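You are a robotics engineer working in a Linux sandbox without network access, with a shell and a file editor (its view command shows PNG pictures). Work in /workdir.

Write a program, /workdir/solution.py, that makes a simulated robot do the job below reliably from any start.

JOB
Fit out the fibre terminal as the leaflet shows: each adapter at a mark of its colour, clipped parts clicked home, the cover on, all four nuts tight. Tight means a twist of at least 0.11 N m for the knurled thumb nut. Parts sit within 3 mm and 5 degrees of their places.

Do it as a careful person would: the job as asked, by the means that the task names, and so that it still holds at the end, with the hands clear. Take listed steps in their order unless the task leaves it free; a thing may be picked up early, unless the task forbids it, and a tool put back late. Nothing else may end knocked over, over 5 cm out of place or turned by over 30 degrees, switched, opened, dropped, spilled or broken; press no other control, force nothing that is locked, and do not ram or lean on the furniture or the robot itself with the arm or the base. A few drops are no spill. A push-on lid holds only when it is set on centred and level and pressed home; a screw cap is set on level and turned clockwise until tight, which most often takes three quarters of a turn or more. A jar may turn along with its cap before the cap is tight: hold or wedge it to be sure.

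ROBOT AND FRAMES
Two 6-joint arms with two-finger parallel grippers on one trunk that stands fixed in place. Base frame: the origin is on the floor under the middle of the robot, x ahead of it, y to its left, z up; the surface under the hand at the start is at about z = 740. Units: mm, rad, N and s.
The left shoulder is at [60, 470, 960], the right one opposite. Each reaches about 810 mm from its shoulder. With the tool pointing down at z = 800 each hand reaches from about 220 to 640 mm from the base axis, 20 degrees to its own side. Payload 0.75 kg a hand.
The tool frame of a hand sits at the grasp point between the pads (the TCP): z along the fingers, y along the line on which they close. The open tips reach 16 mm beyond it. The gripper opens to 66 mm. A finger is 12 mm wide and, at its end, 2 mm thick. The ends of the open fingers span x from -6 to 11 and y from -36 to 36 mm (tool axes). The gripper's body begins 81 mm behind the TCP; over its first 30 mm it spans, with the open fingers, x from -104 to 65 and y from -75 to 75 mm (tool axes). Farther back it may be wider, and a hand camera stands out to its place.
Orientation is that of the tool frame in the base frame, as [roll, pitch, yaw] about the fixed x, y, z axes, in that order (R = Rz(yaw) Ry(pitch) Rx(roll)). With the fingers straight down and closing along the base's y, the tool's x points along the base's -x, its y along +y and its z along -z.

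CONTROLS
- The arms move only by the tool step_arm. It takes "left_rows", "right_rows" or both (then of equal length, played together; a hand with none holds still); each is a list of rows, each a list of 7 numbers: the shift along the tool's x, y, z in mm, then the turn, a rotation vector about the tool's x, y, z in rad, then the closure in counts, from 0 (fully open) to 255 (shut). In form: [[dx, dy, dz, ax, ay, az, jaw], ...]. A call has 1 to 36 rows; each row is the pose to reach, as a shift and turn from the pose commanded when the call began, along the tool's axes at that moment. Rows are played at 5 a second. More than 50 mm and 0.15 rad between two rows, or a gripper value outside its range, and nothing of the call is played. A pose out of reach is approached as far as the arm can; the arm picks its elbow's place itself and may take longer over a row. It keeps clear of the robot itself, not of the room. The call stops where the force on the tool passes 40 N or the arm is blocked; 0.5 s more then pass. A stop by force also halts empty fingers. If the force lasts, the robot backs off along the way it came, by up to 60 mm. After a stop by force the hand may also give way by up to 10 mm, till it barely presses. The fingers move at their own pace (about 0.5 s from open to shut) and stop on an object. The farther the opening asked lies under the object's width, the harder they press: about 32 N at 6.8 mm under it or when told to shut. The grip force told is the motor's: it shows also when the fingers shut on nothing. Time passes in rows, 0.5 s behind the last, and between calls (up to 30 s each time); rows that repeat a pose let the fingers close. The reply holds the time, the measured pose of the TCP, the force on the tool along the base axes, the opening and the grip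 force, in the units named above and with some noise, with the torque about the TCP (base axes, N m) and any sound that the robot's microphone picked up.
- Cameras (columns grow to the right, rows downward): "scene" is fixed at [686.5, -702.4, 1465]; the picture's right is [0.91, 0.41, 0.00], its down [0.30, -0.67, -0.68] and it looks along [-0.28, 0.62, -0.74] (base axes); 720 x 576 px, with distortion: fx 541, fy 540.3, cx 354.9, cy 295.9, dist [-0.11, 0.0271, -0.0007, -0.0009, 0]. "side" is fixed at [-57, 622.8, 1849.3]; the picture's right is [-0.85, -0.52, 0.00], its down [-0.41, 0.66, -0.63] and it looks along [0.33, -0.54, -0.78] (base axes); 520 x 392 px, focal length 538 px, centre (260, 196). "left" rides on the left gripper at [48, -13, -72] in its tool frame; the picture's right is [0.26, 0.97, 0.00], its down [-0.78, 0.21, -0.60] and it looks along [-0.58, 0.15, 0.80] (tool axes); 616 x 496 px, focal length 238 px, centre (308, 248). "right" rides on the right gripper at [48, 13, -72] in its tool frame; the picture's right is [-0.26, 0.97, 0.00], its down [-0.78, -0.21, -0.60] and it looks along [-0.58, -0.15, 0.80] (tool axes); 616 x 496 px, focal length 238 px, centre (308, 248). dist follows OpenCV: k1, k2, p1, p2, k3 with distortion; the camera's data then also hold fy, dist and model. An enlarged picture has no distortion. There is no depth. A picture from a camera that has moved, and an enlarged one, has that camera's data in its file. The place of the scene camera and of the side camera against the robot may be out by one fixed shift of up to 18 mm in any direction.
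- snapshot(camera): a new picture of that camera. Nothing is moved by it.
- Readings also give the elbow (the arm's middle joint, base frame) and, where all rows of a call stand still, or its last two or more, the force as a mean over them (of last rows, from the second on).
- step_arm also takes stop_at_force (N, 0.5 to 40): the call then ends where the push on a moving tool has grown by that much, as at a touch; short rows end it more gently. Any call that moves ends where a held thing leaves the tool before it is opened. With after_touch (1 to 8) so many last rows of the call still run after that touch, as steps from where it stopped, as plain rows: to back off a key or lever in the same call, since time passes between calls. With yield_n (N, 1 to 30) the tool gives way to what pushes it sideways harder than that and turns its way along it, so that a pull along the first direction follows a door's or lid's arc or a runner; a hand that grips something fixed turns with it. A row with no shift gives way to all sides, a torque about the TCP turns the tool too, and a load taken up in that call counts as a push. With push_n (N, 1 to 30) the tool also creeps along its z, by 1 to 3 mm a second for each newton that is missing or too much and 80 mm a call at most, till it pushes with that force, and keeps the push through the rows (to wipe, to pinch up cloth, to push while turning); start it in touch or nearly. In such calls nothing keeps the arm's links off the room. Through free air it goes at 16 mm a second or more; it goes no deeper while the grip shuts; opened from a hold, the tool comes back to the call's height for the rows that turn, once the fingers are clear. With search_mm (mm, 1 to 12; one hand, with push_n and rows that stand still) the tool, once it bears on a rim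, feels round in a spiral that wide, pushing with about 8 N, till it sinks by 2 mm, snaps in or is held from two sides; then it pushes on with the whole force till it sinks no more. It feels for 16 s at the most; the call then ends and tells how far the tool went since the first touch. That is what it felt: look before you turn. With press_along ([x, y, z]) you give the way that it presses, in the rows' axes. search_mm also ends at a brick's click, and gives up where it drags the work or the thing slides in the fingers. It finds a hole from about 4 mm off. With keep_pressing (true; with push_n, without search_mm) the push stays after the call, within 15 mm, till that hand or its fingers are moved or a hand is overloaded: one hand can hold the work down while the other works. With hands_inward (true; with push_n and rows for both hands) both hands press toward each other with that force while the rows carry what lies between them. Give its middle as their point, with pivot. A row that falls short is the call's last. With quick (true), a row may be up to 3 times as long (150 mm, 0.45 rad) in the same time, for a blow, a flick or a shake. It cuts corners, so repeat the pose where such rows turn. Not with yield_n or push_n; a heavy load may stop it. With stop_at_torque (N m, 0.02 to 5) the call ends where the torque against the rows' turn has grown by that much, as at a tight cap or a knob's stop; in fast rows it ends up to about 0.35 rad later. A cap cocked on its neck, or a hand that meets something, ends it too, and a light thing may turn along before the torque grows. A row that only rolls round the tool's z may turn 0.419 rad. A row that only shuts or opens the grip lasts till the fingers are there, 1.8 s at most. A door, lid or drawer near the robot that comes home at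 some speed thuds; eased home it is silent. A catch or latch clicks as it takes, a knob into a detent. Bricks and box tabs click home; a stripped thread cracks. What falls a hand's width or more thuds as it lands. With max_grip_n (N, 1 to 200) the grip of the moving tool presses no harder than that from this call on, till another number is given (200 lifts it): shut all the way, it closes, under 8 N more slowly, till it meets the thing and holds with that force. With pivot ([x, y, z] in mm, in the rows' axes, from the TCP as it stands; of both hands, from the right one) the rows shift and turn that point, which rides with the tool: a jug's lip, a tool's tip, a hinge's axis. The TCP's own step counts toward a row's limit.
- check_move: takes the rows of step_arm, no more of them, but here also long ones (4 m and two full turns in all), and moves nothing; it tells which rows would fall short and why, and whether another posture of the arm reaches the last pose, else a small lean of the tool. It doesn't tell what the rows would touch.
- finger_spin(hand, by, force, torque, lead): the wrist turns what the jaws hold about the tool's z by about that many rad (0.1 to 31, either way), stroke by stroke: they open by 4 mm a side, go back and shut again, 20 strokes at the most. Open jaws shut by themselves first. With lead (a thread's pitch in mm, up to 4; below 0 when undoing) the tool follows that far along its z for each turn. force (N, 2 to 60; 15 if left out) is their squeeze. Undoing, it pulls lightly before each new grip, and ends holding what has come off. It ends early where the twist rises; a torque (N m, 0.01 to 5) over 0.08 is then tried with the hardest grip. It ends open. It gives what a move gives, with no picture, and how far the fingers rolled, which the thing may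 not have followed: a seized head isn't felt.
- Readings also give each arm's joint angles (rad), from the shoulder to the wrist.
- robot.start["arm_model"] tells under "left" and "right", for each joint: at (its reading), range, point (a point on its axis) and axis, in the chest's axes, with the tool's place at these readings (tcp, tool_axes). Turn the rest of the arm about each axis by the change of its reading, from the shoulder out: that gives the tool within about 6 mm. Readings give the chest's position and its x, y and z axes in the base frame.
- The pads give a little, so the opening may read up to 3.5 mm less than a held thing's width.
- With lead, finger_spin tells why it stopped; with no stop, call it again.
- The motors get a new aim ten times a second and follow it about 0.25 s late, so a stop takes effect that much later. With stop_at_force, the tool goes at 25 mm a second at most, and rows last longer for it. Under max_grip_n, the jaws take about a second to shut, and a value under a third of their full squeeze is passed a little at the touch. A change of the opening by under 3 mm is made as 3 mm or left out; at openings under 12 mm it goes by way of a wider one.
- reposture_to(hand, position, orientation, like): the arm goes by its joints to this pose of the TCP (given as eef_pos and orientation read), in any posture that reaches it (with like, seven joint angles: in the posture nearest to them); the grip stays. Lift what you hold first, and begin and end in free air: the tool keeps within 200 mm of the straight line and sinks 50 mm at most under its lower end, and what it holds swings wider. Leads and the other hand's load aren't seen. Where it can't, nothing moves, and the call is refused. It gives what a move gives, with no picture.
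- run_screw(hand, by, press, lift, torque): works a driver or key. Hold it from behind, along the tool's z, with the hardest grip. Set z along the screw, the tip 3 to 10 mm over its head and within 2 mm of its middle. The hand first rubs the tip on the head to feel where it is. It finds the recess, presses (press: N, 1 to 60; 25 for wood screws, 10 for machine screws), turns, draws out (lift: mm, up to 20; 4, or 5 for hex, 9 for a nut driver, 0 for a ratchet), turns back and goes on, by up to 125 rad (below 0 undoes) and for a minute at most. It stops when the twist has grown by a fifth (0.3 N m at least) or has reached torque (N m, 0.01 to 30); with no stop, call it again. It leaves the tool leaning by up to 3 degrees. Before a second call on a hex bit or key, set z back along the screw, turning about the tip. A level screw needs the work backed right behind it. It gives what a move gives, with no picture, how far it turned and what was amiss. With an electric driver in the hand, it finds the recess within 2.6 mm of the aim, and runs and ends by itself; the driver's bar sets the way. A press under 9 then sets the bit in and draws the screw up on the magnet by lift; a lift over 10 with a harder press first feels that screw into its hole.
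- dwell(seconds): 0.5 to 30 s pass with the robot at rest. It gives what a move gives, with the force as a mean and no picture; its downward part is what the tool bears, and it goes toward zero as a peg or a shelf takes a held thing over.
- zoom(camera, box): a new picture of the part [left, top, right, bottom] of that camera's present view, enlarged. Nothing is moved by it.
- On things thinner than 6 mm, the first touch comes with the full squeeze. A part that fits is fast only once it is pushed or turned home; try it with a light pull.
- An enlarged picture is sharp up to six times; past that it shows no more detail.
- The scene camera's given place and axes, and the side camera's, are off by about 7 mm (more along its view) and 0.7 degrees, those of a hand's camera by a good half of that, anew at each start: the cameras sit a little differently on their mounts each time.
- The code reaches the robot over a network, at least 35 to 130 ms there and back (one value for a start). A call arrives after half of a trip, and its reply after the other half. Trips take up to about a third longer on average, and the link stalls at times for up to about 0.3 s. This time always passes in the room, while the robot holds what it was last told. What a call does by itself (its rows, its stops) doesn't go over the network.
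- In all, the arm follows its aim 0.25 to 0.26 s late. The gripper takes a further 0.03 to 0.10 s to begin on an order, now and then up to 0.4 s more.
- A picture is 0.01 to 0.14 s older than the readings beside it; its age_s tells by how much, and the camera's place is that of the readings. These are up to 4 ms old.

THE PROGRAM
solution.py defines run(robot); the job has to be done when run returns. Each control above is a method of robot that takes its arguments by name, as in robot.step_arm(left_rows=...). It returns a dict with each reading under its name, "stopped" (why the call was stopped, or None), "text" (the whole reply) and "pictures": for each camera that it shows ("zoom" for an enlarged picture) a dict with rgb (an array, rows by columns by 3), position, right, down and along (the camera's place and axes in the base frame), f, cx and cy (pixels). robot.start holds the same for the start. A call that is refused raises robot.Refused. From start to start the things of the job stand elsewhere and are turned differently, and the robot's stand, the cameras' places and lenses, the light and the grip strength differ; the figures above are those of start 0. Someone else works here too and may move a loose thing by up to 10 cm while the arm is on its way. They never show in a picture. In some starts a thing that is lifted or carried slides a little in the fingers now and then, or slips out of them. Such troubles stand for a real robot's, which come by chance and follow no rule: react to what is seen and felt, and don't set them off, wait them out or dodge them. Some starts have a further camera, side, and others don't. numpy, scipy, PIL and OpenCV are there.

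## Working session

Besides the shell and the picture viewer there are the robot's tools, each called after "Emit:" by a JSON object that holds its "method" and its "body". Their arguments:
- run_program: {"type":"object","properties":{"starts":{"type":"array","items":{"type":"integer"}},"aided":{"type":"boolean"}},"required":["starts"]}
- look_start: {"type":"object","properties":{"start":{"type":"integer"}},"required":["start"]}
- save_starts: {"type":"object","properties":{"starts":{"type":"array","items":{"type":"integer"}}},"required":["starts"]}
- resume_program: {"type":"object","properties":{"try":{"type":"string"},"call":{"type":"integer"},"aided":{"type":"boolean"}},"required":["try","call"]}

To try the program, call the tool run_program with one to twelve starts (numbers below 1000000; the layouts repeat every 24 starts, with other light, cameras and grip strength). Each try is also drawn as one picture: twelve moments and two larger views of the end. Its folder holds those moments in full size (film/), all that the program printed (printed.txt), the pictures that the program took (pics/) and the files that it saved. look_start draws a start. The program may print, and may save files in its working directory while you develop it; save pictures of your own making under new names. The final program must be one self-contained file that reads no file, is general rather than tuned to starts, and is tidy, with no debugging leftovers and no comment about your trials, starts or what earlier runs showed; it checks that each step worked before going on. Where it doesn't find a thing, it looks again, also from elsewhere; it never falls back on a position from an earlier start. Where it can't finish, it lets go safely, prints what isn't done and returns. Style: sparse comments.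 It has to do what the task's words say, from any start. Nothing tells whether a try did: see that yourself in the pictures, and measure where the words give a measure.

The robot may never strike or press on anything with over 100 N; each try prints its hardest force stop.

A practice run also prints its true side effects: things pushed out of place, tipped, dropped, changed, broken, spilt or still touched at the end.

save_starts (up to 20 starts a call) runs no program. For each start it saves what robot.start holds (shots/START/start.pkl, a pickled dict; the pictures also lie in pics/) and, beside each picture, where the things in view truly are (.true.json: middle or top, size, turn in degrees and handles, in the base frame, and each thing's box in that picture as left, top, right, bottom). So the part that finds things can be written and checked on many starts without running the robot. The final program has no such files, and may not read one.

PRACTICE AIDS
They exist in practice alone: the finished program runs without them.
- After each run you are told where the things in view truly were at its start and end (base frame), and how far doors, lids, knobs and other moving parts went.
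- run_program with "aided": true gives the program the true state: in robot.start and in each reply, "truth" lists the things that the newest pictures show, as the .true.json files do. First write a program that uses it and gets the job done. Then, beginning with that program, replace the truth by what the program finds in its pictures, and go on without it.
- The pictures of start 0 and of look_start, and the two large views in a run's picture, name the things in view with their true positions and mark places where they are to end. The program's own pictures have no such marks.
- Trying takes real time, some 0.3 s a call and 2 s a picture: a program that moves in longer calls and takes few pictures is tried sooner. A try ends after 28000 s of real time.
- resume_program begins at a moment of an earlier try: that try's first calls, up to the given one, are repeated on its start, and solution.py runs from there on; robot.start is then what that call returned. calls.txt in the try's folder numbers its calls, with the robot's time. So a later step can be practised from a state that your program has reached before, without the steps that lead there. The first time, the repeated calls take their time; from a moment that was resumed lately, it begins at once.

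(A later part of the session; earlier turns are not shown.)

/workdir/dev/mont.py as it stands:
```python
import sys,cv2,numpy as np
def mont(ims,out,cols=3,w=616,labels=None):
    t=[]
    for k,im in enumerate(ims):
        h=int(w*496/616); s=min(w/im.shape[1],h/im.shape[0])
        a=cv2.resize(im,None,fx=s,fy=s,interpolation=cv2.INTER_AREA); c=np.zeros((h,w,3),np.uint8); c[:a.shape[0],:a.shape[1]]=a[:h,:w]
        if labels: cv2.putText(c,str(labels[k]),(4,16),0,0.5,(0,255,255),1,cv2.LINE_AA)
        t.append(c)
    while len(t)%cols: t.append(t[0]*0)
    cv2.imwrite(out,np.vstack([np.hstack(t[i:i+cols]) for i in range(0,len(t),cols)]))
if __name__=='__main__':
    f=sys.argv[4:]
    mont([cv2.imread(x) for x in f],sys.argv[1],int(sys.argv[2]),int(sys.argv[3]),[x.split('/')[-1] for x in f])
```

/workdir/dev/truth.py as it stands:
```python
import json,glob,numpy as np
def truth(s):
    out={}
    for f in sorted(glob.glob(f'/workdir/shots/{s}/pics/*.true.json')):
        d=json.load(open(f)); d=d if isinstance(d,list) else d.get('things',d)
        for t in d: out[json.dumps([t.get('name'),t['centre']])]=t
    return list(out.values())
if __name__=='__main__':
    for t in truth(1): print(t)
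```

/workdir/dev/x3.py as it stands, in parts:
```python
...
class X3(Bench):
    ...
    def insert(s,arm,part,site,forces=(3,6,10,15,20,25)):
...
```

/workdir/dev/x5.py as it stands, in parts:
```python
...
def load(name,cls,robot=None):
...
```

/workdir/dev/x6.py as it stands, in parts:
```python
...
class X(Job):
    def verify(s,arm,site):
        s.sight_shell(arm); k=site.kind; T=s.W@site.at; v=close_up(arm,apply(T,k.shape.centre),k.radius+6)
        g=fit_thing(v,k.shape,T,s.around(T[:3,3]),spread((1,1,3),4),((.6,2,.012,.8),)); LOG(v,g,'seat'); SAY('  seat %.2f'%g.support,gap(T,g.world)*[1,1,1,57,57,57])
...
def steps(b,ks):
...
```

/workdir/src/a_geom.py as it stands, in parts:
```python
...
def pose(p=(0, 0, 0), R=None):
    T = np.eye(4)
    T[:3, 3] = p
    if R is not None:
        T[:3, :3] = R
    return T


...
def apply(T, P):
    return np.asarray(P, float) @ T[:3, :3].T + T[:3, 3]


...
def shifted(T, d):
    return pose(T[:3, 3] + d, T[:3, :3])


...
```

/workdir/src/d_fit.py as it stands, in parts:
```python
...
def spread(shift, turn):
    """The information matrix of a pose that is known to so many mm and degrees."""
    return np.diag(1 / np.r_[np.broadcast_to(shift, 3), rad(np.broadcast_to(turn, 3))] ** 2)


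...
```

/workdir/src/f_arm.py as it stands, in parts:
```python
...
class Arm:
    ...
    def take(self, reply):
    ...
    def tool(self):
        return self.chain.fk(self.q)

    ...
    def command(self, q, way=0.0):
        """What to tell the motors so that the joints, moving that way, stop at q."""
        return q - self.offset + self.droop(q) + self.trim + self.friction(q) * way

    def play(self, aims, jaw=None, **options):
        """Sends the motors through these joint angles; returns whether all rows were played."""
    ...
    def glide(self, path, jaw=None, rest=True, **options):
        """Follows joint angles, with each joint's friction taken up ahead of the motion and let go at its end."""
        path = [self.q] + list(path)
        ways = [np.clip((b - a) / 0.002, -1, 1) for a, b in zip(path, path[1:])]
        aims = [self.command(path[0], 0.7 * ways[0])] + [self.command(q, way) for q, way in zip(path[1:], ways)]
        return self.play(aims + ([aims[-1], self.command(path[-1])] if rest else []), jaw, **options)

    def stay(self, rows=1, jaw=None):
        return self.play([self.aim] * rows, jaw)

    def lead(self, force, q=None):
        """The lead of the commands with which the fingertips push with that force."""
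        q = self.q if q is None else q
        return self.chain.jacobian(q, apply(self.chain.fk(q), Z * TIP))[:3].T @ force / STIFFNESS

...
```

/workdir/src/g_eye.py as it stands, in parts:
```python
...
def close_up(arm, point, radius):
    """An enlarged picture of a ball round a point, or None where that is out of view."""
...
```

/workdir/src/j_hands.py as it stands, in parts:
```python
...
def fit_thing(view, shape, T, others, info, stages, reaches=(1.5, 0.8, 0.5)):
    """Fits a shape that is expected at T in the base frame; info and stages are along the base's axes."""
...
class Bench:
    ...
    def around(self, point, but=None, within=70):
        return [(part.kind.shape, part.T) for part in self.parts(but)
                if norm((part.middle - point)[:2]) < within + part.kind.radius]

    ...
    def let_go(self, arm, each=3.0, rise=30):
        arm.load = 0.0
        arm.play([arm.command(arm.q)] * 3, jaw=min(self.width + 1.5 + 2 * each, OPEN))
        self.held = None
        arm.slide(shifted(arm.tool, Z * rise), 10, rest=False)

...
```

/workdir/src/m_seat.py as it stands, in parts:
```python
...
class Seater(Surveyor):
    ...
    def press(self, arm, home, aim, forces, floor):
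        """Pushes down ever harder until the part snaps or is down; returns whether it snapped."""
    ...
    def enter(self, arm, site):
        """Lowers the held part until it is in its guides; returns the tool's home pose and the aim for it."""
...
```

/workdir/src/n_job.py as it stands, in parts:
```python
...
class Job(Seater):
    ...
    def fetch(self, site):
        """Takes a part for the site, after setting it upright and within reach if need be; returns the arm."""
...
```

Emit:
{"method": "resume_program", "body": {"try": "021_start3", "call": 162}}

```text
start 3: the program ran to its end; ended at 986 s after 325 calls; force stops 0; side effects: tb tray is still touched; picture: runs/022_start3/film.png
truly, at the start (base frame, mm): terminal shell middle [461.0, -176.0, 764.0], turned -91.0 degrees; cable clamp middle [581.0, 45.0, 744.0], turned 78.0 degrees; splice deck middle [483.0, 61.0, 745.0], turned 96.0 degrees; clear terminal cover middle [486.0, -431.0, 757.0], turned 173.0 degrees; blue adapter middle [410.0, -3.0, 745.0], turned -74.0 degrees; blue adapter middle [294.0, -266.0, 745.0], turned 46.0 degrees; green adapter middle [295.0, -133.0, 745.0], turned -126.0 degrees; green adapter middle [313.0, -457.0, 745.0], turned -3.0 degrees; blue adapter middle [278.0, -199.0, 745.0], turned -1.0 degrees; green adapter middle [344.0, -241.0, 745.0], turned 29.0 degrees; cable grommet middle [591.0, -125.0, 746.0], turned 147.0 degrees; cable grommet middle [324.0, -354.0, 746.0], turned 104.0 degrees; fibre spool middle [305.0, 98.0, 748.0], turned 164.0 degrees; fibre spool middle [385.0, 131.0, 748.0], turned 42.0 degrees; splitter module middle [326.0, -12.0, 746.0], turned -2.0 degrees; knurled thumb nut middle [620.0, -187.0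, 747.0], turned 167.0 degrees
truly, at the end (base frame, mm): terminal shell middle [439.0, -218.0, 764.0], turned -91.0 degrees; cable clamp middle [477.0, -161.0, 756.0], turned 89.0 degrees; splice deck middle [456.0, -263.0, 789.0], turned 89.0 degrees; clear terminal cover middle [486.0, -431.0, 757.0], turned 173.0 degrees; blue adapter middle [410.0, -3.0, 745.0], turned -74.0 degrees; blue adapter middle [294.0, -266.0, 745.0], turned 46.0 degrees; green adapter middle [295.0, -133.0, 745.0], turned -126.0 degrees; green adapter middle [313.0, -457.0, 745.0], turned -3.0 degrees; blue adapter middle [278.0, -199.0, 745.0], turned -1.0 degrees; green adapter middle [344.0, -241.0, 745.0], turned 29.0 degrees; cable grommet middle [506.0, -147.0, 754.0], turned -91.0 degrees; cable grommet middle [505.0, -177.0, 754.0], turned 89.0 degrees; fibre spool middle [429.0, -148.0, 753.0], turned -67.0 degrees; fibre spool middle [429.0, -192.0, 753.0], turned 176.0 degrees; splitter module middle [409.0, -264.0, 753.0], turned -91.0 degrees; knurled thumb nut middle [477.0, -187.0, 772.0], turned -99.0 degrees
  0.37 -0.28  0.15  0.07]
   dry [-0.    0.42 -0.69 -0.18  0.08  0.06]
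  tap [-0.11 -0.24  1.9 ] entry 4.80 [-7.2 -3.2  7.1] []
   F 4 [-0.59 -1.52  1.4 ] [-4.9 -2.9 10.8] []
   F 8 [-0.62 -1.54  1.27] [-0.8  0.2 13.6] []
  [484 step_arm] None ['heard: snap']
   F 12 [-0.56 -1.2   0.49] [-1.5 -0.4 18.7] ['heard: snap']
  shell 0.58 [ 0.09 -0.17 -0.33 -0.07 -0.02 -0.02]
Traceback (most recent call last):
  File "/workdir/dev/x6.py", line 30, in steps
    try: b.install(site); break
         ~~~~~~~~~^^^^^^
  File "/workdir/dev/x6.py", line 17, in install
    s.let_go(arm); s.loose.remove(part); s.verify(arm,site); site.done=True
                                         ~~~~~~~~^^^^^^^^^^
  File "/workdir/dev/x6.py", line 5, in verify
    s.sight_shell(arm); k=site.kind; T=s.W@site.at; v=close_up(arm,apply(T,k.shape.centre),k.radius+6)
    ~~~~~~~~~~~~~^^^^^
  File "/workdir/src/m_seat.py", line 23, in sight_shell
    raise Lost(self.shell)
lib.Lost: the shell is not where it should be
```

```bash
cd /workdir && ls runs | tail -2; grep -v '^$' runs/022*/printed.txt | cut -c1-220
```

```text
021_start3
022_start3
orient splitter [326.7  -11.47 746.  ] False
orient grommet [ 591.52 -125.04  745.45] False
orient grommet [ 325.07 -355.01  745.45] True
=== site 2 splitter call 162 t 0
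carry splitter 1 30.00 [308. -16.]
   dry [-2.05 -0.61 -0.01  0.11  0.04  0.39]
   dry [-1.02 -0.52 -0.27  0.18 -0.09 -0.33]
   dry [-0.5   0.04 -0.17  0.17 -0.29 -0.  ]
pick splitter right miss [0.21 0.56 0.35] z 0.59 change [-0.44 -0.    1.59]
  opening 55.10 56.00
   dry [ 0.09 -0.83 -0.22 -0.09  0.04 -0.09]
pick splitter right miss [ 0.4  -1.63  0.85] z -1.76 change [-0.62 -0.1   0.  ]
  opening 10.90 12.00
  shell 0.84 [-0.1   0.41 -0.14 -0.02  0.01 -0.03]
  held 0.80 0.79 [-0.51 -0.51  0.52 -0.16  0.24 -1.33] [ 2.7  -0.98 -0.21  0.43 -8.57 -0.55]
   dry [ 1.    0.63  1.32 -0.15  0.1  -0.04]
   dry [ 0.94  1.51  0.69 -0.44  0.1   0.13]
   dry [ 0.88  1.09  0.14 -0.49  0.22  0.12]
   dry [ 0.07 -0.47 -0.01 -0.4   0.21 -0.  ]
  tap [-1.59 -2.55  5.26] entry 5.80 [-2.3 -1.4  8.8] []
   F 2 [-1.54 -2.53  5.34] [-6.3 -3.3  7. ] []
  shell 0.85 [ 0.13 -0.19  0.03 -0.07 -0.03 -0.03]
  held 0.84 0.85 [ 0.1  -0.23  0.31 -0.96 -0.27 -0.37] [ 3.06  0.02  3.58  6.36 -0.   -1.79]
   dry [ 0.57 -1.   -0.16  0.14 -0.14  0.16]
   dry [ 0.39  0.53 -0.51  0.06 -0.13  0.17]
   dry [ 0.54  1.39  1.1  -0.13  0.1  -0.12]
   dry [ 0.57  2.49  1.12 -0.47  0.14 -0.2 ]
   dry [-0.28  0.73 -0.24 -0.46  0.19  0.06]
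   dry [-0.72  0.04 -0.42 -0.36  0.08 -0.08]
  tap [-1.15 -0.69  4.06] entry 5.80 [-5.6 -3.1  9.9] []
   F 2 [-1.16 -0.79  3.89] [-5.6 -2.7 11.5] []
  shell 0.85 [-0.05  0.17 -0.09 -0.03 -0.    0.01]
  held 0.81 0.83 [ 0.07 -0.14  0.13 -0.98 -0.25 -0.34] [ 3.01 -1.47 -1.61 -9.77 -9.26 -0.98]
   dry [ 0.34 -0.85 -0.01  0.07 -0.07  0.13]
   dry [-0.49  0.28 -0.5   0.04 -0.15  0.  ]
   dry [-0.7   0.58 -0.04  0.01 -0.2   0.03]
   dry [ 0.01  1.2   1.42 -0.22 -0.04 -0.37]
   dry [ 0.79  0.79 -0.7  -0.21  0.17 -0.11]
   dry [ 0.76  1.2   1.03 -0.37  0.12  0.  ]
  tap [ 0.24 -0.17  3.94] entry 5.80 [-8.1 -4.1  9.3] []
   F 2 [ 0.15 -0.35  3.68] [-5.1 -2.  11.6] []
   F 4 [-0.11 -0.17  2.64] [-1.5 -0.7 11.8] []
   F 4 [-0.11 -0.17  2.64] [-4.3 -2.6 11.8] []
   F 8 [-0.4   0.05  0.73] [ 0.5  0.4 14.1] []
   F 8 [-0.4   0.05  0.73] [-1.1 -1.1 17.8] []
   F 12 [-0.36 -0.11  0.63] [-3.1 -2.3 21.6] []
   F 16 [-0.29 -0.09  0.61] [-2.6 -0.6 23.3] []
   F 20 [-0.29 -0.14  0.52] [-0.2 -0.5 27.9] []
  shell 0.85 [-0.17 -0.07  0.22  0.02  0.07  0.07]
  seat 0.92 [ 2.42 -1.24  5.35 -1.2  -4.73 -0.42]
=== site 9 grommet call 225 t 480.20
carry grommet 2 -24.00 [ 552.66 -333.88]
   dry [ 3.04 -0.99  1.02 -0.08  0.38  0.34]
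   dry [-0.57  0.71  0.97 -0.18  0.13  0.17]
   dry [-1.81  0.74 -0.95 -0.18  0.03 -0.04]
pick grommet right miss [-1.7   1.72 -1.36] z -0.65 change [1.12 0.   0.44]
  opening 19.80 20.90
carry grommet 1 30.00 [ 296. -316.]
   dry [ 1.78  0.94 -0.42 -0.07  0.49 -0.66]
   dry [ 1.43  0.58  0.41 -0.28  0.45  0.3 ]
   dry [-0.83 -1.1   1.58  0.14  0.27 -0.11]
pick grommet right miss [-0.32  0.4  -0.55] z -0.58 change [0.24 0.   2.31]
  opening 20.10 20.90
   dry [-0.54  0.27 -0.55  0.06 -0.09 -0.32]
pick grommet right miss [0.74 0.55 0.61] z -0.20 change [-0.67 -2.97  0.  ]
  opening 10.20 10.90
  shell 0.83 [-0.14 -0.52 -0.15  0.16 -0.07 -0.02]
  held 0.81 0.79 [-0.22 -0.24 -0.52 -0.43  0.51  0.14] [-0.56 -0.2  -1.23 -0.77  0.52  0.54]
   dry [ 0.99  0.97  1.87 -0.33  0.03  0.07]
   dry [ 1.4   1.08  1.8  -0.52  0.32  0.01]
   dry [-0.03 -0.7  -1.97 -0.25  0.19 -0.02]
   dry [-0.63 -1.07 -1.45 -0.02 -0.1   0.  ]
   dry [-0.56  0.24 -0.73 -0.04 -0.07  0.11]
   dry [-0.79 -0.17  0.4  -0.1  -0.03 -0.16]
  tap [0.59 0.01 9.84] entry 14.90 [-10.2  -7.4   2.6] []
   F 4 [0.59 0.14 4.73] [-5.4 -2.6  4.4] []
   F 4 [0.58 0.06 1.3 ] [-1.9 -1.6  6. ] []
   F 4 [ 0.35 -0.18  1.05] [-5.3 -3.1 11.1] []
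   F 8 [-0.34 -0.65  1.04] [-9.1 -5.9 14.2] []
  [270 step_arm] None ['heard: snap']
   F 12 [ 0.18 -0.5  -0.1 ] [-7.6 -5.3 17.9] ['heard: snap']
  shell 0.81 [-0.02 -0.16  0.09 -0.03 -0.01  0.13]
  seat 0.88 [ 0.05 -0.3   0.24 -0.22  0.46  0.05]
=== site 10 grommet call 274 t 570.60
carry grommet 3 12.00 [ 326.52 -379.71]
   dry [-0.62 -0.04 -0.84 -0.04  0.16 -0.42]
pick grommet right miss [-0.27 -0.15 -0.1 ] z 0.09 change [-0.96 -0.   -0.67]
  opening 14.20 15.00
carry grommet 2 -12.00 [ 348.96 -345.62]
   dry [ 1.27 -0.88 -1.12  0.18  0.21  0.04]
   dry [-1.66  1.86  1.26 -0.1  -0.26 -0.08]
   dry [-1.13  0.61 -0.03  0.04 -0.27 -0.16]
pick grommet right miss [-0.88  0.81  1.38] z -0.88 change [2.3  0.   0.99]
  opening 20.10 20.90
carry grommet 1 30.00 [ 296. -328.]
   dry [ 0.82  0.16  0.53  0.    0.23 -0.27]
pick grommet right miss [-0.18  0.55  0.02] z -0.28 change [-0.44 -0.   -1.88]
  opening 20.10 20.90
   dry [-0.51  0.49 -0.26  0.04  0.1  -0.35]
pick grommet right miss [ 0.27 -1.11  0.24] z -0.40 change [ 0.09 -0.33 -0.  ]
  opening 10.20 10.90
  shell 0.85 [-0.3  -0.09  0.12 -0.03  0.01 -0.  ]
  held 0.74 0.76 [-0.12 -0.13 -0.35 -0.55  0.39 -0.81] [-0.72 -0.08 -1.32 -0.94  2.95 -0.02]
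   dry [ 0.7  -1.17 -0.11  0.13 -0.1   0.11]
   dry [ 1.13  0.97  0.98 -0.17  0.01  0.08]
   dry [ 0.18  0.41  2.03 -0.16 -0.01  0.03]
   dry [-0.4  -0.2  -1.73  0.01  0.01 -0.07]
  tap [-1.02 -0.88 15.32] entry 14.90 [-2.8 -2.5  6.6] []
   F 2 [-1.2  -1.1  15.16] [5.5 2.6 7.3] []
  shell 0.86 [ 0.15 -0.03 -0.37 -0.02  0.01  0.01]
  held 0.73 0.79 [-0.12 -0.09 -0.22 -0.21  0.17  0.91] [-0.6  -0.08 -1.02 -0.48  1.81  1.42]
   dry [-0.15  0.25  0.65 -0.21 -0.04 -0.24]
  tap [-0.24 -0.57 10.92] entry 14.90 [-1.8 -1.2  3.6] []
   F 4 [ 0.47 -0.36  6.25] [-6.7 -4.6  4.5] []
   F 4 [ 0.37 -0.13  1.44] [-5.9 -3.1  4.7] []
   F 4 [ 0.33 -0.43 -0.25] [1.5 1.2 9. ] []
   F 4 [ 0.11 -0.63 -0.26] [-1.2 -0.8 10.1] []
   F 8 [ 0.01 -0.71 -0.35] [-7.2 -5.2 14.4] []
   F 12 [-0.07 -0.89 -0.48] [-2.2 -0.3 18.2] []
   F 16 [ 0.02 -0.93 -0.57] [ 4.1  1.9 21.9] []
   F 20 [ 0.02 -0.91 -0.58] [-6.1 -3.7 24.5] []
  shell 0.85 [-0.03 -0.05 -0.03  0.03  0.03  0.09]
  seat 0.91 [ 0.25  0.13  0.04 -0.28  0.38  0.39]
=== site 11 clamp call 337 t 683.00
carry clamp 1 33.00 [320. -28.]
   dry [ 3.87  0.7  -0.22 -0.11  0.56 -0.06]
   dry [-1.93  2.4   1.9  -0.54  0.55 -0.19]
   dry [ 1.96 -3.37 -2.44  0.16  0.5   0.23]
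pick clamp left miss [-1.27  0.58 -0.19] z -2.11 change [-0.23  0.84 -0.  ]
  opening 13.20 13.70
trouble the clamp lies a little differently
   dry [ 0.22 -2.61  0.05  0.18 -0.02 -0.15]
   dry [-0.15  0.94 -0.44  0.04 -0.19 -0.03]
pick clamp right miss [1.02 0.34 0.41] z -0.55 change [ 0.02 -0.05  0.  ]
  opening 12.90 13.70
  shell 0.83 [ 0.1   0.21  0.14 -0.14  0.05 -0.02]
  held 0.83 0.91 [ 0.94 -0.41 -0.47 -1.61 -0.55 -0.01] [ 1.64 -0.59 -2.04 -0.06 -2.45  0.3 ]
   dry [ 2.45 -0.56  0.3  -0.07  0.14 -0.08]
   dry [ 0.71  1.97  1.99 -0.45  0.24  0.01]
   dry [ 0.19  0.19  0.87 -0.41  0.33  0.02]
  tap [-0.55 -0.55 10.06] entry 14 [-4.6 -4.2  2.4] []
   F 4 [-0.5  -0.65  4.63] [-0.9 -0.9  3. ] []
   F 4 [-0.75 -0.4  -0.36] [-0.7 -0.6  3.5] []
   F 4 [-1.21 -0.81 -1.65] [-2.5 -1.9  7.5] []
   F 4 [-1.46 -1.   -2.31] [-1.9 -1.   7.5] []
   F 8 [-1.53 -1.22 -2.47] [ 1.9 -0.1 12.9] []
  shell 0.80 [-0.02 -0.33  0.04  0.02  0.09 -0.02]
  seat 0.98 [-0.65  0.44  0.55  3.82 -0.09 -0.5 ]
=== site 12 nut call 376 t 754.90
   dry [-0.65  0.45  0.57  0.13 -0.06 -0.07]
pick nut right miss [-0.87  0.19  0.28] z -2.06 change [1.48 0.27 0.  ]
  opening 17.80 18.50
  shell 0.86 [ 0.13  0.17  0.06 -0.27 -0.21  0.05]
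  held 0.91 0.88 [ 0.15  0.17  0.4  -0.64  0.14  0.05] [ 0.07 -0.14  0.79 -1.11  0.42  0.33]
   dry [-0.68  1.04 -0.03  0.01 -0.12  0.02]
   dry [ 0.07  0.76  2.08 -0.1   0.04 -0.14]
   dry [ 0.44  0.37 -0.82 -0.13 -0.03 -0.05]
   dry [ 1.22  0.57  0.63 -0.35  0.24  0.05]
   dry [-0.38 -1.03 -0.13 -0.06  0.01  0.03]
   dry [-0.31 -1.38 -0.88  0.12 -0.1   0.04]
  tap [ 0.11 -0.32  4.52] entry 6.40 [-0.7 -2.   7.6] []
   F 2 [ 0.09 -0.33  4.53] [-5.2 -4.2  7.9] []
   F 3 [ 0.08 -0.39  4.53] [ 4.2  3.3 11. ] []
  [394 finger_spin] the twist at the wrist rose to the torque asked for ['fingers rolled: 1.344', 'strokes: 2', 'stopped: the twist at the wrist rose to the torque asked for']
  spin [  0.94  -1.24   6.72   0.06   0.98 101.07] 29.00
  shell 0.79 [ 0.62  0.36  0.18  0.07  0.08 -0.02]
  seat 0.90 [ 0.08 -0.24  5.03 -0.79 -0.22  1.43]
=== site 13 nut call 399 t 803.70
carry nut 1 -24.00 [ 548. -328.]
   dry [ 0.95  0.28 -0.48  0.16 -0.01 -0.49]
pick nut right miss [0.46 0.07 0.13] z -1.26 change [ 1.34  0.91 -0.  ]
  opening 17.50 18.50
   dry [-2.83  0.37 -0.68  0.04 -0.12  0.23]
   dry [ 0.24 -2.31  2.5   0.6  -0.19 -0.02]
   dry [ 1.24  0.09 -0.81  0.27 -0.08 -0.03]
pick nut right miss [1.14 0.16 1.02] z -2.12 change [ 0.63 -1.05  0.  ]
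  opening 16.80 18.50
  shell 0.80 [-0.22 -0.4  -0.3   0.26 -0.01  0.06]
  held 0.85 0.68 [ 0.27 -0.62  1.12  0.5  -0.08  0.01] [  3.63  -1.12  -1.81   3.9   -7.78 -10.57]
   dry [ 1.42 -0.71 -0.04  0.04  0.13  0.19]
   dry [-0.14  1.1   0.63 -0.22  0.07 -0.06]
   dry [-0.98 -0.48  0.98 -0.06  0.    0.01]
   dry [-0.86 -0.02 -0.71 -0.   -0.04 -0.2 ]
   dry [-0.35  0.33  0.08  0.03 -0.06 -0.08]
  tap [-0.61  0.38  3.31] entry 6.40 [-5.2 -2.5  5.2] []
   F 3 [-0.67  0.2   3.19] [-0.8 -0.1 11. ] []
  [427 finger_spin] the twist at the wrist rose to the torque asked for ['fingers rolled: 0.628', 'strokes: 2', 'stopped: the twist at the wrist rose to the torque asked for']
  spin [ 0.14  1.44  5.08  0.07  1.43 67.79] 47.20
  shell 0.77 [ 0.9  -0.56  0.4  -0.24 -0.   -0.01]
  seat 0.90 [-0.4   0.11  5.13 -0.49  1.27  2.39]
=== site 14 deck call 432 t 882.40
carry deck 1 -12.00 [320.  -4.]
   dry [-2.2  -1.3  -0.17  0.06 -0.27  0.08]
   dry [ 0.19 -0.25  0.86  0.14 -0.25 -0.17]
pick deck left miss [0.96 0.02 1.07] z -1.38 change [ 0.26 -0.99 -0.  ]
  opening 53.10 53.80
   dry [ 0.23  0.99 -0.02  0.04  0.12 -0.25]
pick deck right miss [-0.79  1.12  0.9 ] z 0.42 change [-0.38  2.09 -0.  ]
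  opening 53.10 53.80
  shell 0.74 [-0.17  0.22 -0.48  0.12  0.02  0.01]
  held 0.84 0.63 [-0.27  0.03 -0.21 -0.48  0.6   0.  ] [-0.43  0.31 -3.   -1.16 -2.93 -0.53]
   dry [-0.68  1.14 -0.06 -0.27  0.04 -0.09]
   dry [-0.57 -0.19  0.55 -0.07  0.02 -0.  ]
   dry [-0.17  0.52  0.81 -0.16  0.08 -0.01]
   dry [-0.07  0.67  0.38 -0.23  0.02 -0.09]
   dry [ 0.03 -0.25 -0.63 -0.   -0.02  0.08]
  tap [0.25 0.07 5.1 ] entry 10 [-4.6 -1.7  2.3] []
   F 4 [ 0.29 -0.39  1.15] [2.3 1.2 6.6] []
   F 4 [ 0.13 -0.83  0.97] [-6.5 -3.5 10.8] []
   F 8 [ 0.15 -0.92  0.91] [-4.1 -1.6 15. ] []
   F 12 [ 0.15 -0.92  0.91] [-6.7 -3.4 18.6] []
   F 16 [ 0.06 -1.17  0.78] [ 1.1  0.5 23.9] []
  shell 0.74 [ 0.09 -0.12  0.22  0.1   0.03 -0.02]
  seat 0.94 [ 0.49 -0.05  1.23  0.35 -0.33  0.13]
=== site 15 holder call 467 t 950.10
   dry [-1.42 -1.15 -0.72  0.05 -0.08  0.05]
   dry [-0.58  0.56  0.09 -0.17 -0.24  0.05]
pick holder right miss [-0.38  1.07  0.58] z -0.21 change [0.59 0.18 0.  ]
  opening 21.10 22.00
  shell 0.79 [-0.06  0.12  0.    0.07  0.01 -0.01]
  held 0.96 0.94 [ 0.21 -0.08 -0.02  0.23 -0.17  0.02] [ 0.17  0.11  0.11  0.96 -0.34  0.02]
   dry [-0.64 -0.11 -0.43  0.1  -0.16 -0.  ]
   dry [ 0.23  0.83  0.67 -0.18  0.08 -0.13]
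   dry [ 0.46  1.13  0.37 -0.28  0.15  0.07]
   dry [-0.    0.42 -0.69 -0.18  0.08  0.06]
  tap [-0.11 -0.24  1.9 ] entry 4.80 [-7.2 -3.2  7.1] []
   F 4 [-0.59 -1.52  1.4 ] [-4.9 -2.9 10.8] []
   F 8 [-0.62 -1.54  1.27] [-0.8  0.2 13.6] []
  [484 step_arm] None ['heard: snap']
   F 12 [-0.56 -1.2   0.49] [-1.5 -0.4 18.7] ['heard: snap']
  shell 0.58 [ 0.09 -0.17 -0.33 -0.07 -0.02 -0.02]
Traceback (most recent call last):
  File "/workdir/dev/x6.py", line 30, in steps
    try: b.install(site); break
         ~~~~~~~~~^^^^^^
  File "/workdir/dev/x6.py", line 17, in install
    s.let_go(arm); s.loose.remove(part); s.verify(arm,site); site.done=True
                                         ~~~~~~~~^^^^^^^^^^
  File "/workdir/dev/x6.py", line 5, in verify
    s.sight_shell(arm); k=site.kind; T=s.W@site.at; v=close_up(arm,apply(T,k.shape.centre),k.radius+6)
    ~~~~~~~~~~~~~^^^^^
  File "/workdir/src/m_seat.py", line 23, in sight_shell
    raise Lost(self.shell)
lib.Lost: the shell is not where it should be
```

```bash
cd /workdir/runs/022_start3 && python3 - <<'E'
import glob
fs=sorted(glob.glob('dbg/*.jpg')); print(len(fs))
E
python3 ../../dev/mont.py /tmp/m.jpg 5 400 $(ls dbg/*.jpg | sed -n '3p;4p;8p;10p;11p;18p;28p;34p;39p;45p;49p;50p;51p;52p;53p;54p;55p;56p')
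```

```text
55
```

View /tmp/m.jpg

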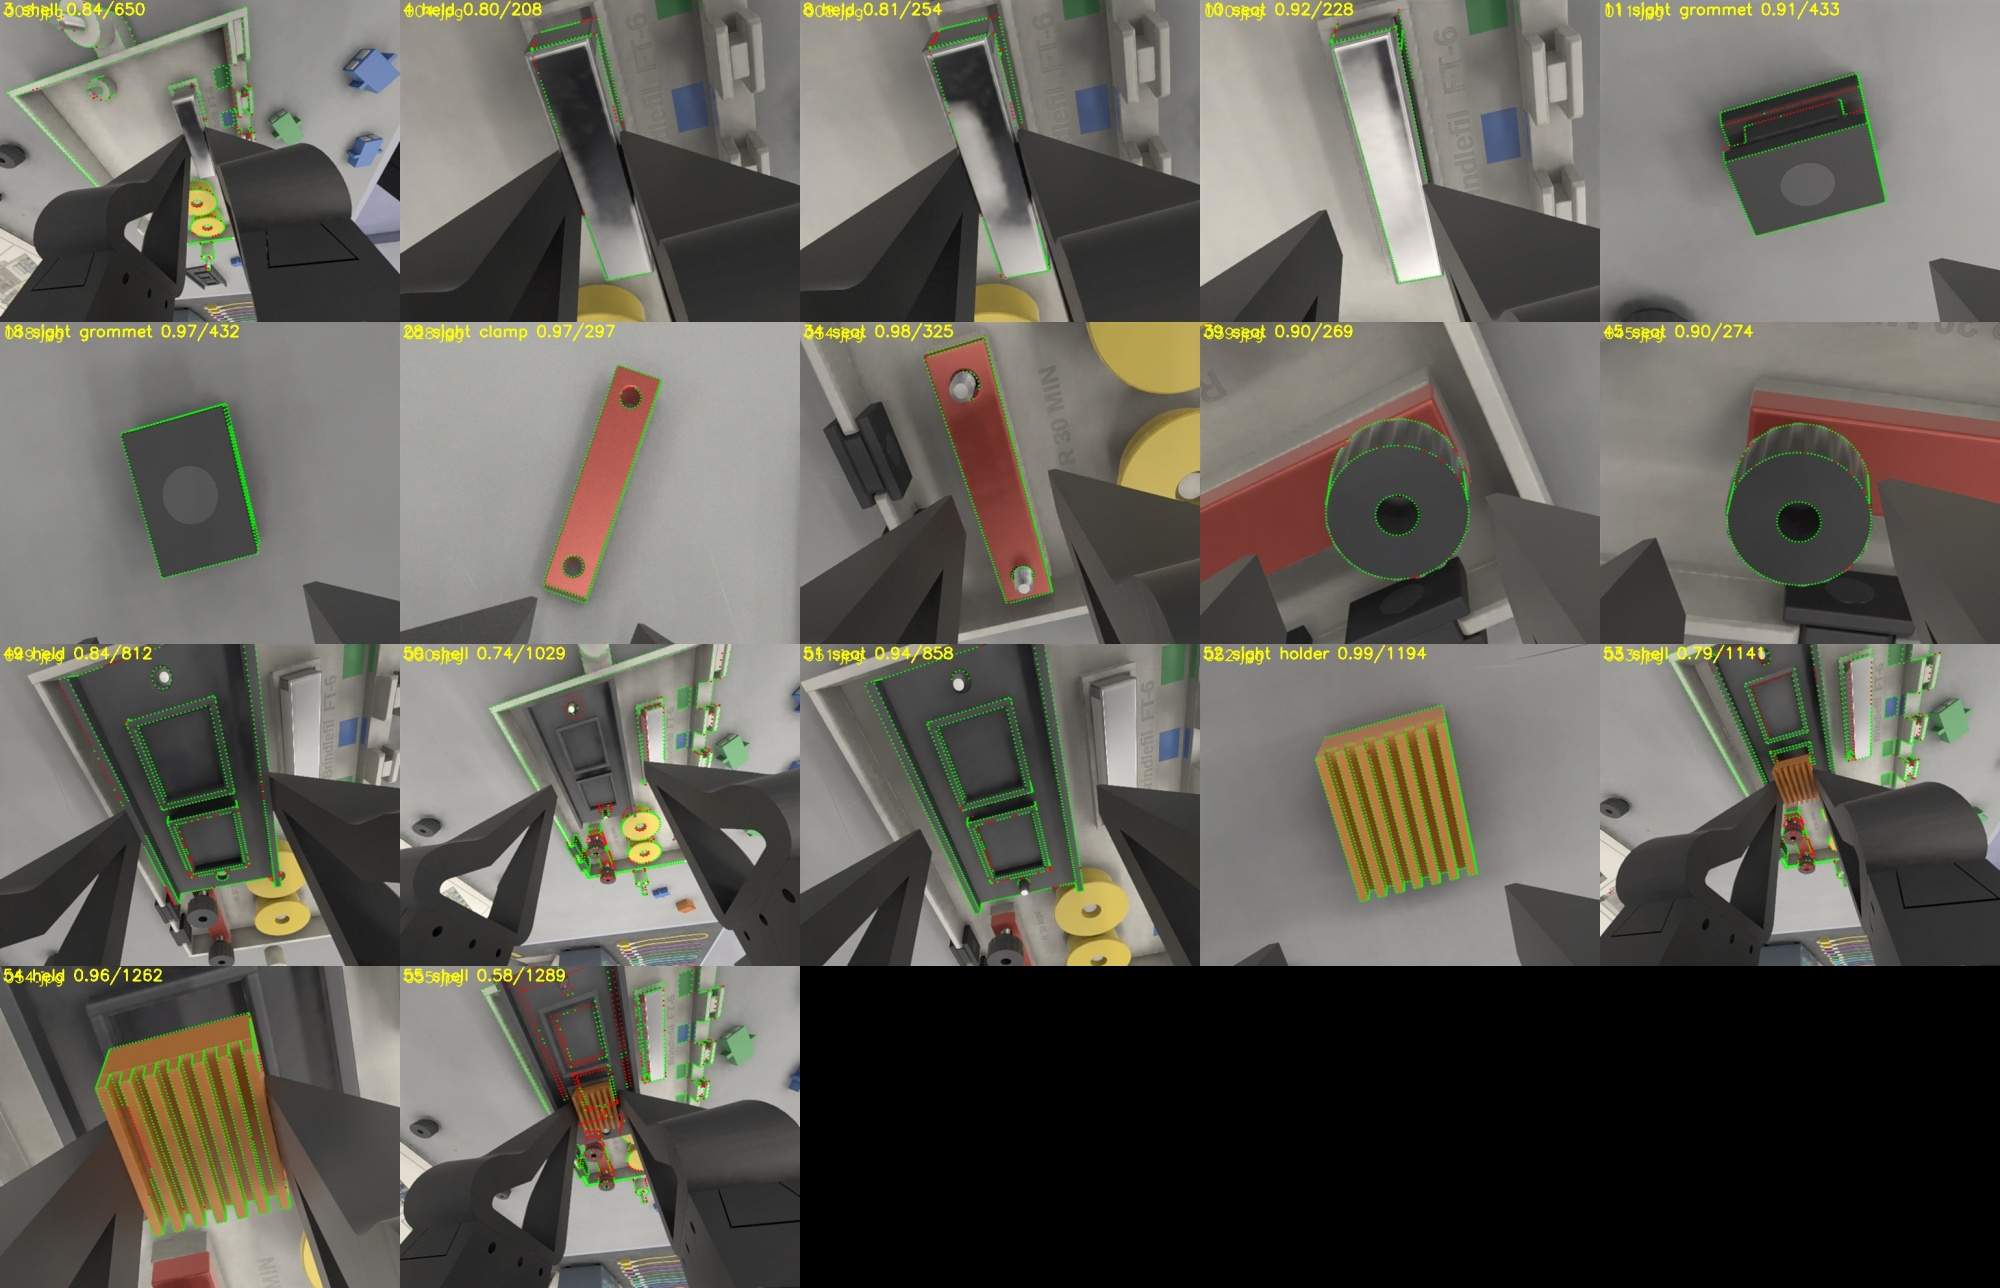

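```bash
cd /workdir && sed -n '388,398p' runs/022_start3/calls.txt; cat > solution.py <<'E'
import sys; sys.path.insert(0,'/workdir/dev')
from x6 import *
def run(robot):
    b=load('/workdir/runs/022_start3/s12.pkl',X,robot); arm=b.arms[0]; site=b.sites[12]; T=b.W@site.at
    def rep(tag): SAY(tag,(apply(arm.tool,Z*13)-T[:3,3]),'q',np.degrees(arm.motors),'F',arm.force,'T',arm.torque,arm.opening)
    rep('start')
    for k in range(8):
        r=robot.finger_spin(hand='right',by=6,force=15,lead=0.8,**({} if k<4 else dict(torque=0.3))); arm.take(r); SAY(arm.heard()); rep('spin')
    print('\n'*1500)
E
```

```text
388 775.9 s step_arm
389 777.9 s step_arm
390 779.9 s step_arm
391 781.5 s step_arm
392 782.5 s step_arm
393 783.5 s step_arm
394 800.1 s finger_spin
395 800.9 s reposture_to
396 802.1 s step_arm
397 803.7 s step_arm
398 803.8 s snapshot
```

Emit:
{"method": "resume_program", "body": {"try": "022_start3", "call": 393}}

```text
start 3: the program ran to its end; ended at 817 s after 8 calls; force stops 0; side effects: none; picture: runs/023_start3/film.png
truly, at the start (base frame, mm): terminal shell middle [461.0, -176.0, 764.0], turned -91.0 degrees; cable clamp middle [581.0, 45.0, 744.0], turned 78.0 degrees; splice deck middle [483.0, 61.0, 745.0], turned 96.0 degrees; clear terminal cover middle [486.0, -431.0, 757.0], turned 173.0 degrees; blue adapter middle [410.0, -3.0, 745.0], turned -74.0 degrees; blue adapter middle [294.0, -266.0, 745.0], turned 46.0 degrees; green adapter middle [295.0, -133.0, 745.0], turned -126.0 degrees; green adapter middle [313.0, -457.0, 745.0], turned -3.0 degrees; blue adapter middle [278.0, -199.0, 745.0], turned -1.0 degrees; green adapter middle [344.0, -241.0, 745.0], turned 29.0 degrees; cable grommet middle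 [591.0, -125.0, 746.0], turned 147.0 degrees; cable grommet middle [324.0, -354.0, 746.0], turned 104.0 degrees; fibre spool middle [305.0, 98.0, 748.0], turned 164.0 degrees; fibre spool middle [385.0, 131.0, 748.0], turned 42.0 degrees; splitter module middle [326.0, -12.0, 746.0], turned -2.0 degrees; knurled thumb nut middle [620.0, -187.0, 747.0], turned 167.0 degrees
truly, at the end (base frame, mm): terminal shell middle [438.0, -216.0, 764.0], turned -90.0 degrees; cable clamp middle [491.0, -165.0, 751.0], turned 90.0 degrees; splice deck middle [483.0, 61.0, 745.0], turned 96.0 degrees; clear terminal cover middle [486.0, -431.0, 757.0], turned 173.0 degrees; blue adapter middle [410.0, -3.0, 745.0], turned -74.0 degrees; blue adapter middle [294.0, -266.0, 745.0], turned 46.0 degrees; green adapter middle [295.0, -133.0, 745.0], turned -126.0 degrees; green adapter middle [313.0, -457.0, 745.0], turned -3.0 degrees; blue adapter middle [278.0, -199.0, 745.0], turned -1.0 degrees; green adapter middle [344.0, -241.0, 745.0], turned 29.0 degrees; cable grommet middle [504.0, -144.0, 754.0], turned -90.0 degrees; cable grommet middle [504.0, -174.0, 754.0], turned 91.0 degrees; fibre spool middle [427.0, -146.0, 753.0], turned -66.0 degrees; fibre spool middle [428.0, -190.0, 753.0], turned 177.0 degrees; splitter module middle [409.0, -262.0, 753.0], turned -90.0 degrees; knurled thumb nut middle [620.0, -187.0, 747.0], turned 167.0 degrees
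: 0.0', 'strokes: 0', 'stopped: the jaws are shut, and hold nothing']
spin [-1.53 -4.06 13.44] q [ 36.47  48.81  66.01   5.2   66.91 175.4 ] F [-1.8 -1.6  0.1] T [ 0.01 -0.05  0.  ] 0.00
['fingers rolled: 0.0', 'strokes: 0', 'stopped: the jaws are shut, and hold nothing']
spin [-1.62 -4.06 13.34] q [ 36.47  48.82  66.02   5.2   66.91 175.4 ] F [-1.3 -1.4 -0.2] T [ 0.   -0.09 -0.01] 0.00
['fingers rolled: 0.0', 'strokes: 0', 'stopped: the jaws are shut, and hold nothing']
spin [-1.61 -4.15 13.34] q [ 36.46  48.82  66.02   5.2   66.92 175.4 ] F [-1.1 -1.   0.4] T [ 0.   -0.06 -0.01] 0.00
['fingers rolled: 0.0', 'strokes: 0', 'stopped: the jaws are shut, and hold nothing']
spin [-1.62 -4.15 13.25] q [ 36.46  48.83  66.02   5.2   66.91 175.4 ] F [-1.7 -0.8  0.8] T [ 0.01 -0.04 -0.01] 0.00
['fingers rolled: 0.0', 'strokes: 0', 'stopped: the jaws are shut, and hold nothing']
spin [-1.87 -4.05 13.23] q [ 36.49  48.82  66.04   5.21  66.93 175.4 ] F [-0.7 -0.2  0.7] T [-0.02 -0.05  0.01] 0.00
```

```bash
cd /workdir && ls runs | tail -1; grep -v '^$' runs/023*/printed.txt | cut -c1-260; tail -9 runs/023*/calls.txt
```

```text
023_start3
start [ 2.48  2.02 16.99] q [ 36.86  48.83  65.21   4.8   66.29 -47.1 ] F [ 4.   2.9 14. ] T [-0.23  0.19  0.05] 17.80
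['fingers rolled: 3.491', 'strokes: 2', 'stopped: the grip shut on nothing']
spin [-1.1  -3.72 13.73] q [ 36.47  48.79  66.     5.18  66.81 175.4 ] F [ 0.6 -0.5  0.9] T [ 0.01 -0.11  0.04] 0.00
['fingers rolled: 0.0', 'strokes: 0', 'stopped: the jaws are shut, and hold nothing']
spin [-1.18 -3.72 13.63] q [ 36.48  48.79  66.01   5.18  66.81 175.4 ] F [-0.7 -0.5  0.9] T [-0.04 -0.11  0.05] 0.00
['fingers rolled: 0.0', 'strokes: 0', 'stopped: the jaws are shut, and hold nothing']
spin [-1.51 -4.06 13.53] q [ 36.47  48.8   66.01   5.18  66.92 175.4 ] F [-1.3 -0.7  1.9] T [ 0.   -0.12 -0.03] 0.00
['fingers rolled: 0.0', 'strokes: 0', 'stopped: the jaws are shut, and hold nothing']
spin [-1.53 -4.06 13.44] q [ 36.47  48.81  66.01   5.2   66.91 175.4 ] F [-1.8 -1.6  0.1] T [ 0.01 -0.05  0.  ] 0.00
['fingers rolled: 0.0', 'strokes: 0', 'stopped: the jaws are shut, and hold nothing']
spin [-1.62 -4.06 13.34] q [ 36.47  48.82  66.02   5.2   66.91 175.4 ] F [-1.3 -1.4 -0.2] T [ 0.   -0.09 -0.01] 0.00
['fingers rolled: 0.0', 'strokes: 0', 'stopped: the jaws are shut, and hold nothing']
spin [-1.61 -4.15 13.34] q [ 36.46  48.82  66.02   5.2   66.92 175.4 ] F [-1.1 -1.   0.4] T [ 0.   -0.06 -0.01] 0.00
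['fingers rolled: 0.0', 'strokes: 0', 'stopped: the jaws are shut, and hold nothing']
spin [-1.62 -4.15 13.25] q [ 36.46  48.83  66.02   5.2   66.91 175.4 ] F [-1.7 -0.8  0.8] T [ 0.01 -0.04 -0.01] 0.00
['fingers rolled: 0.0', 'strokes: 0', 'stopped: the jaws are shut, and hold nothing']
spin [-1.87 -4.05 13.23] q [ 36.49  48.82  66.04   5.21  66.93 175.4 ] F [-0.7 -0.2  0.7] T [-0.02 -0.05  0.01] 0.00
393 784.0 s step_arm
394 802.6 s finger_spin
395 804.8 s finger_spin
396 806.8 s finger_spin
397 809.0 s finger_spin
398 811.1 s finger_spin
399 813.2 s finger_spin
400 815.3 s finger_spin
401 817.4 s finger_spin
```

```bash
cd /workdir && cat > solution.py <<'E'
import sys; sys.path.insert(0,'/workdir/dev')
from x6 import *
def run(robot):
  try:
    b=load('/workdir/runs/021_start3/s02.pkl',X,robot)
    steps(b,[11])
    site=b.sites[12]; arm=b.fetch(site); home,aim=b.enter(arm,site); b.press(arm,home,aim,(2,),-2)
    S=b.W@site.at; SAY('grasp',b.grasp[:3,3])
    def rep(tag): SAY(tag,apply(inv(S),apply(arm.tool,b.grasp[:3,3])),'q6 %.2f'%arm.q[5],'lag',(arm.aim-arm.command(arm.q))*1000,'F',arm.force,'T',arm.torque,arm.opening)
    rep('start')
    R0=arm.tool[:3,:3]; q60=arm.q[5]; g=b.grasp[:3,3].copy()
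    def tool_at(q6,z):
        R=home[:3,:3]@rot(Z*(q6-arm.chain.ik(home)[5]))
        return pose(S[:3,3]+Z*z-R@g,R)
    def qs(q6,z):
        q=arm.chain.ik(tool_at(q6,z)); return q
    height=lambda: apply(inv(S),apply(arm.tool,g))[2]
    for stroke in range(8):
        q6=arm.q[5]; z=height()
        while q6<2.75:
            n=min(q6+1.4,2.8); z=height()
            arm.play([arm.command(qs(a,z-0.3),np.array([0,0,0,0,0,1.]))+arm.lead(-Z*2) for a in np.linspace(q6,n,11)[1:]]); q6=n; rep(' turn')
            if (arm.aim-arm.command(arm.q))[5]>0.03: break
        if (arm.aim-arm.command(arm.q))[5]>0.03: SAY('tight'); break
        z=height()
        arm.play([arm.command(qs(q6,z))]*3,jaw=26); rep('open')
        arm.glide([qs(a,z) for a in np.linspace(q6,-2.8,42)[1:]]); rep('back')
        v=close_up(arm,S[:3,3]+Z*(z+7),18); f=fit_thing(v,NUT,shifted(S,Z*z),b.around(S[:3,3]),spread((1,1,3),4),((.6,2,.012,.8),)); LOG(v,f,'nut'); SAY('  nut %.2f'%f.support,gap(S,f.world)*[1,1,1,57,57,57])
        arm.stay(4,jaw=0); rep('shut')
        if arm.opening<10: break
    b.let_go(arm); b.loose.remove([p for p in b.loose if p.kind is nut and norm(p.middle-b.W[:3,3])==min(norm(q.middle-b.W[:3,3]) for q in b.loose if q.kind is nut)][0]); b.verify(arm,site)
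  except Exception: traceback.print_exc(file=sys.stdout)
  print('\n'*1500)
E
```

```text
(no output)
```

Emit:
{"method": "resume_program", "body": {"try": "021_start3", "call": 162}}

```text
start 3: the program ran to its end; ended at 540 s after 74 calls; force stops 0; side effects: tb shell is still touched; tb nut2 is still touched; picture: runs/024_start3/film.png
truly, at the start (base frame, mm): terminal shell middle [461.0, -176.0, 764.0], turned -91.0 degrees; cable clamp middle [581.0, 45.0, 744.0], turned 78.0 degrees; splice deck middle [483.0, 61.0, 745.0], turned 96.0 degrees; clear terminal cover middle [486.0, -431.0, 757.0], turned 173.0 degrees; blue adapter middle [410.0, -3.0, 745.0], turned -74.0 degrees; blue adapter middle [294.0, -266.0, 745.0], turned 46.0 degrees; green adapter middle [295.0, -133.0, 745.0], turned -126.0 degrees; green adapter middle [313.0, -457.0, 745.0], turned -3.0 degrees; blue adapter middle [278.0, -199.0, 745.0], turned -1.0 degrees; green adapter middle [344.0, -241.0, 745.0], turned 29.0 degrees; cable grommet middle [591.0, -125.0, 746.0], turned 147.0 degrees; cable grommet middle [324.0, -354.0, 746.0], turned 104.0 degrees; fibre spool middle [305.0, 98.0, 748.0], turned 164.0 degrees; fibre spool middle [385.0, 131.0, 748.0], turned 42.0 degrees; splitter module middle [326.0, -12.0, 746.0], turned -2.0 degrees; knurled thumb nut middle [620.0, -187.0, 747.0], turned 167.0 degrees
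truly, at the end (base frame, mm): terminal shell middle [393.0, -87.0, 777.0], turned 173.0 degrees; cable clamp middle [588.0, 52.0, 744.0], turned 91.0 degrees; splice deck middle [483.0, 61.0, 745.0], turned 96.0 degrees; clear terminal cover middle [486.0, -431.0, 757.0], turned 173.0 degrees; blue adapter middle [410.0, -3.0, 745.0], turned -74.0 degrees; blue adapter middle [294.0, -266.0, 745.0], turned 46.0 degrees; green adapter middle [292.0, -9.0, 745.0], turned -2.0 degrees; green adapter middle [313.0, -457.0, 745.0], turned -3.0 degrees; blue adapter middle [260.0, -193.0, 745.0], turned 52.0 degrees; green adapter middle [256.0, -133.0, 745.0], turned -157.0 degrees; cable grommet middle [591.0, -125.0, 746.0], turned 147.0 degrees; cable grommet middle [324.0, -354.0, 746.0], turned 104.0 degrees; fibre spool middle [465.0, -86.0, 773.0], turned -164.0 degrees; fibre spool middle [421.0, -80.0, 768.0], turned 79.0 degrees; splitter module middle [329.0, 10.0, 746.0], turned 13.0 degrees; knurled thumb nut middle [620.0, -187.0, 747.0], turned 167.0 degrees
9   0.96 19.04] F [-4.5 -4.4  3. ] T [0.1  0.18 0.57] 17.50
 turn [-3.   -5.84 -3.51] q6 2.77 lag [-9.47  7.37 -3.27 -5.18 -6.15 31.85] F [-3.3 -2.   3.1] T [0.45 0.1  0.83] 17.50
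tight
  shell 0.12 [ -7.65 -18.95  -0.6    0.04   0.16   3.78]
Traceback (most recent call last):
  File "solution.py", line 31, in run
    b.let_go(arm); b.loose.remove([p for p in b.loose if p.kind is nut and norm(p.middle-b.W[:3,3])==min(norm(q.middle-b.W[:3,3]) for q in b.loose if q.kind is nut)][0]); b.verify(arm,site)
                                                                                                                                                                           ~~~~~~~~^^^^^^^^^^
  File "/workdir/dev/x6.py", line 5, in verify
    s.sight_shell(arm); k=site.kind; T=s.W@site.at; v=close_up(arm,apply(T,k.shape.centre),k.radius+6)
    ~~~~~~~~~~~~~^^^^^
  File "/workdir/src/m_seat.py", line 23, in sight_shell
    raise Lost(self.shell)
lib.Lost: the shell is not where it should be
```

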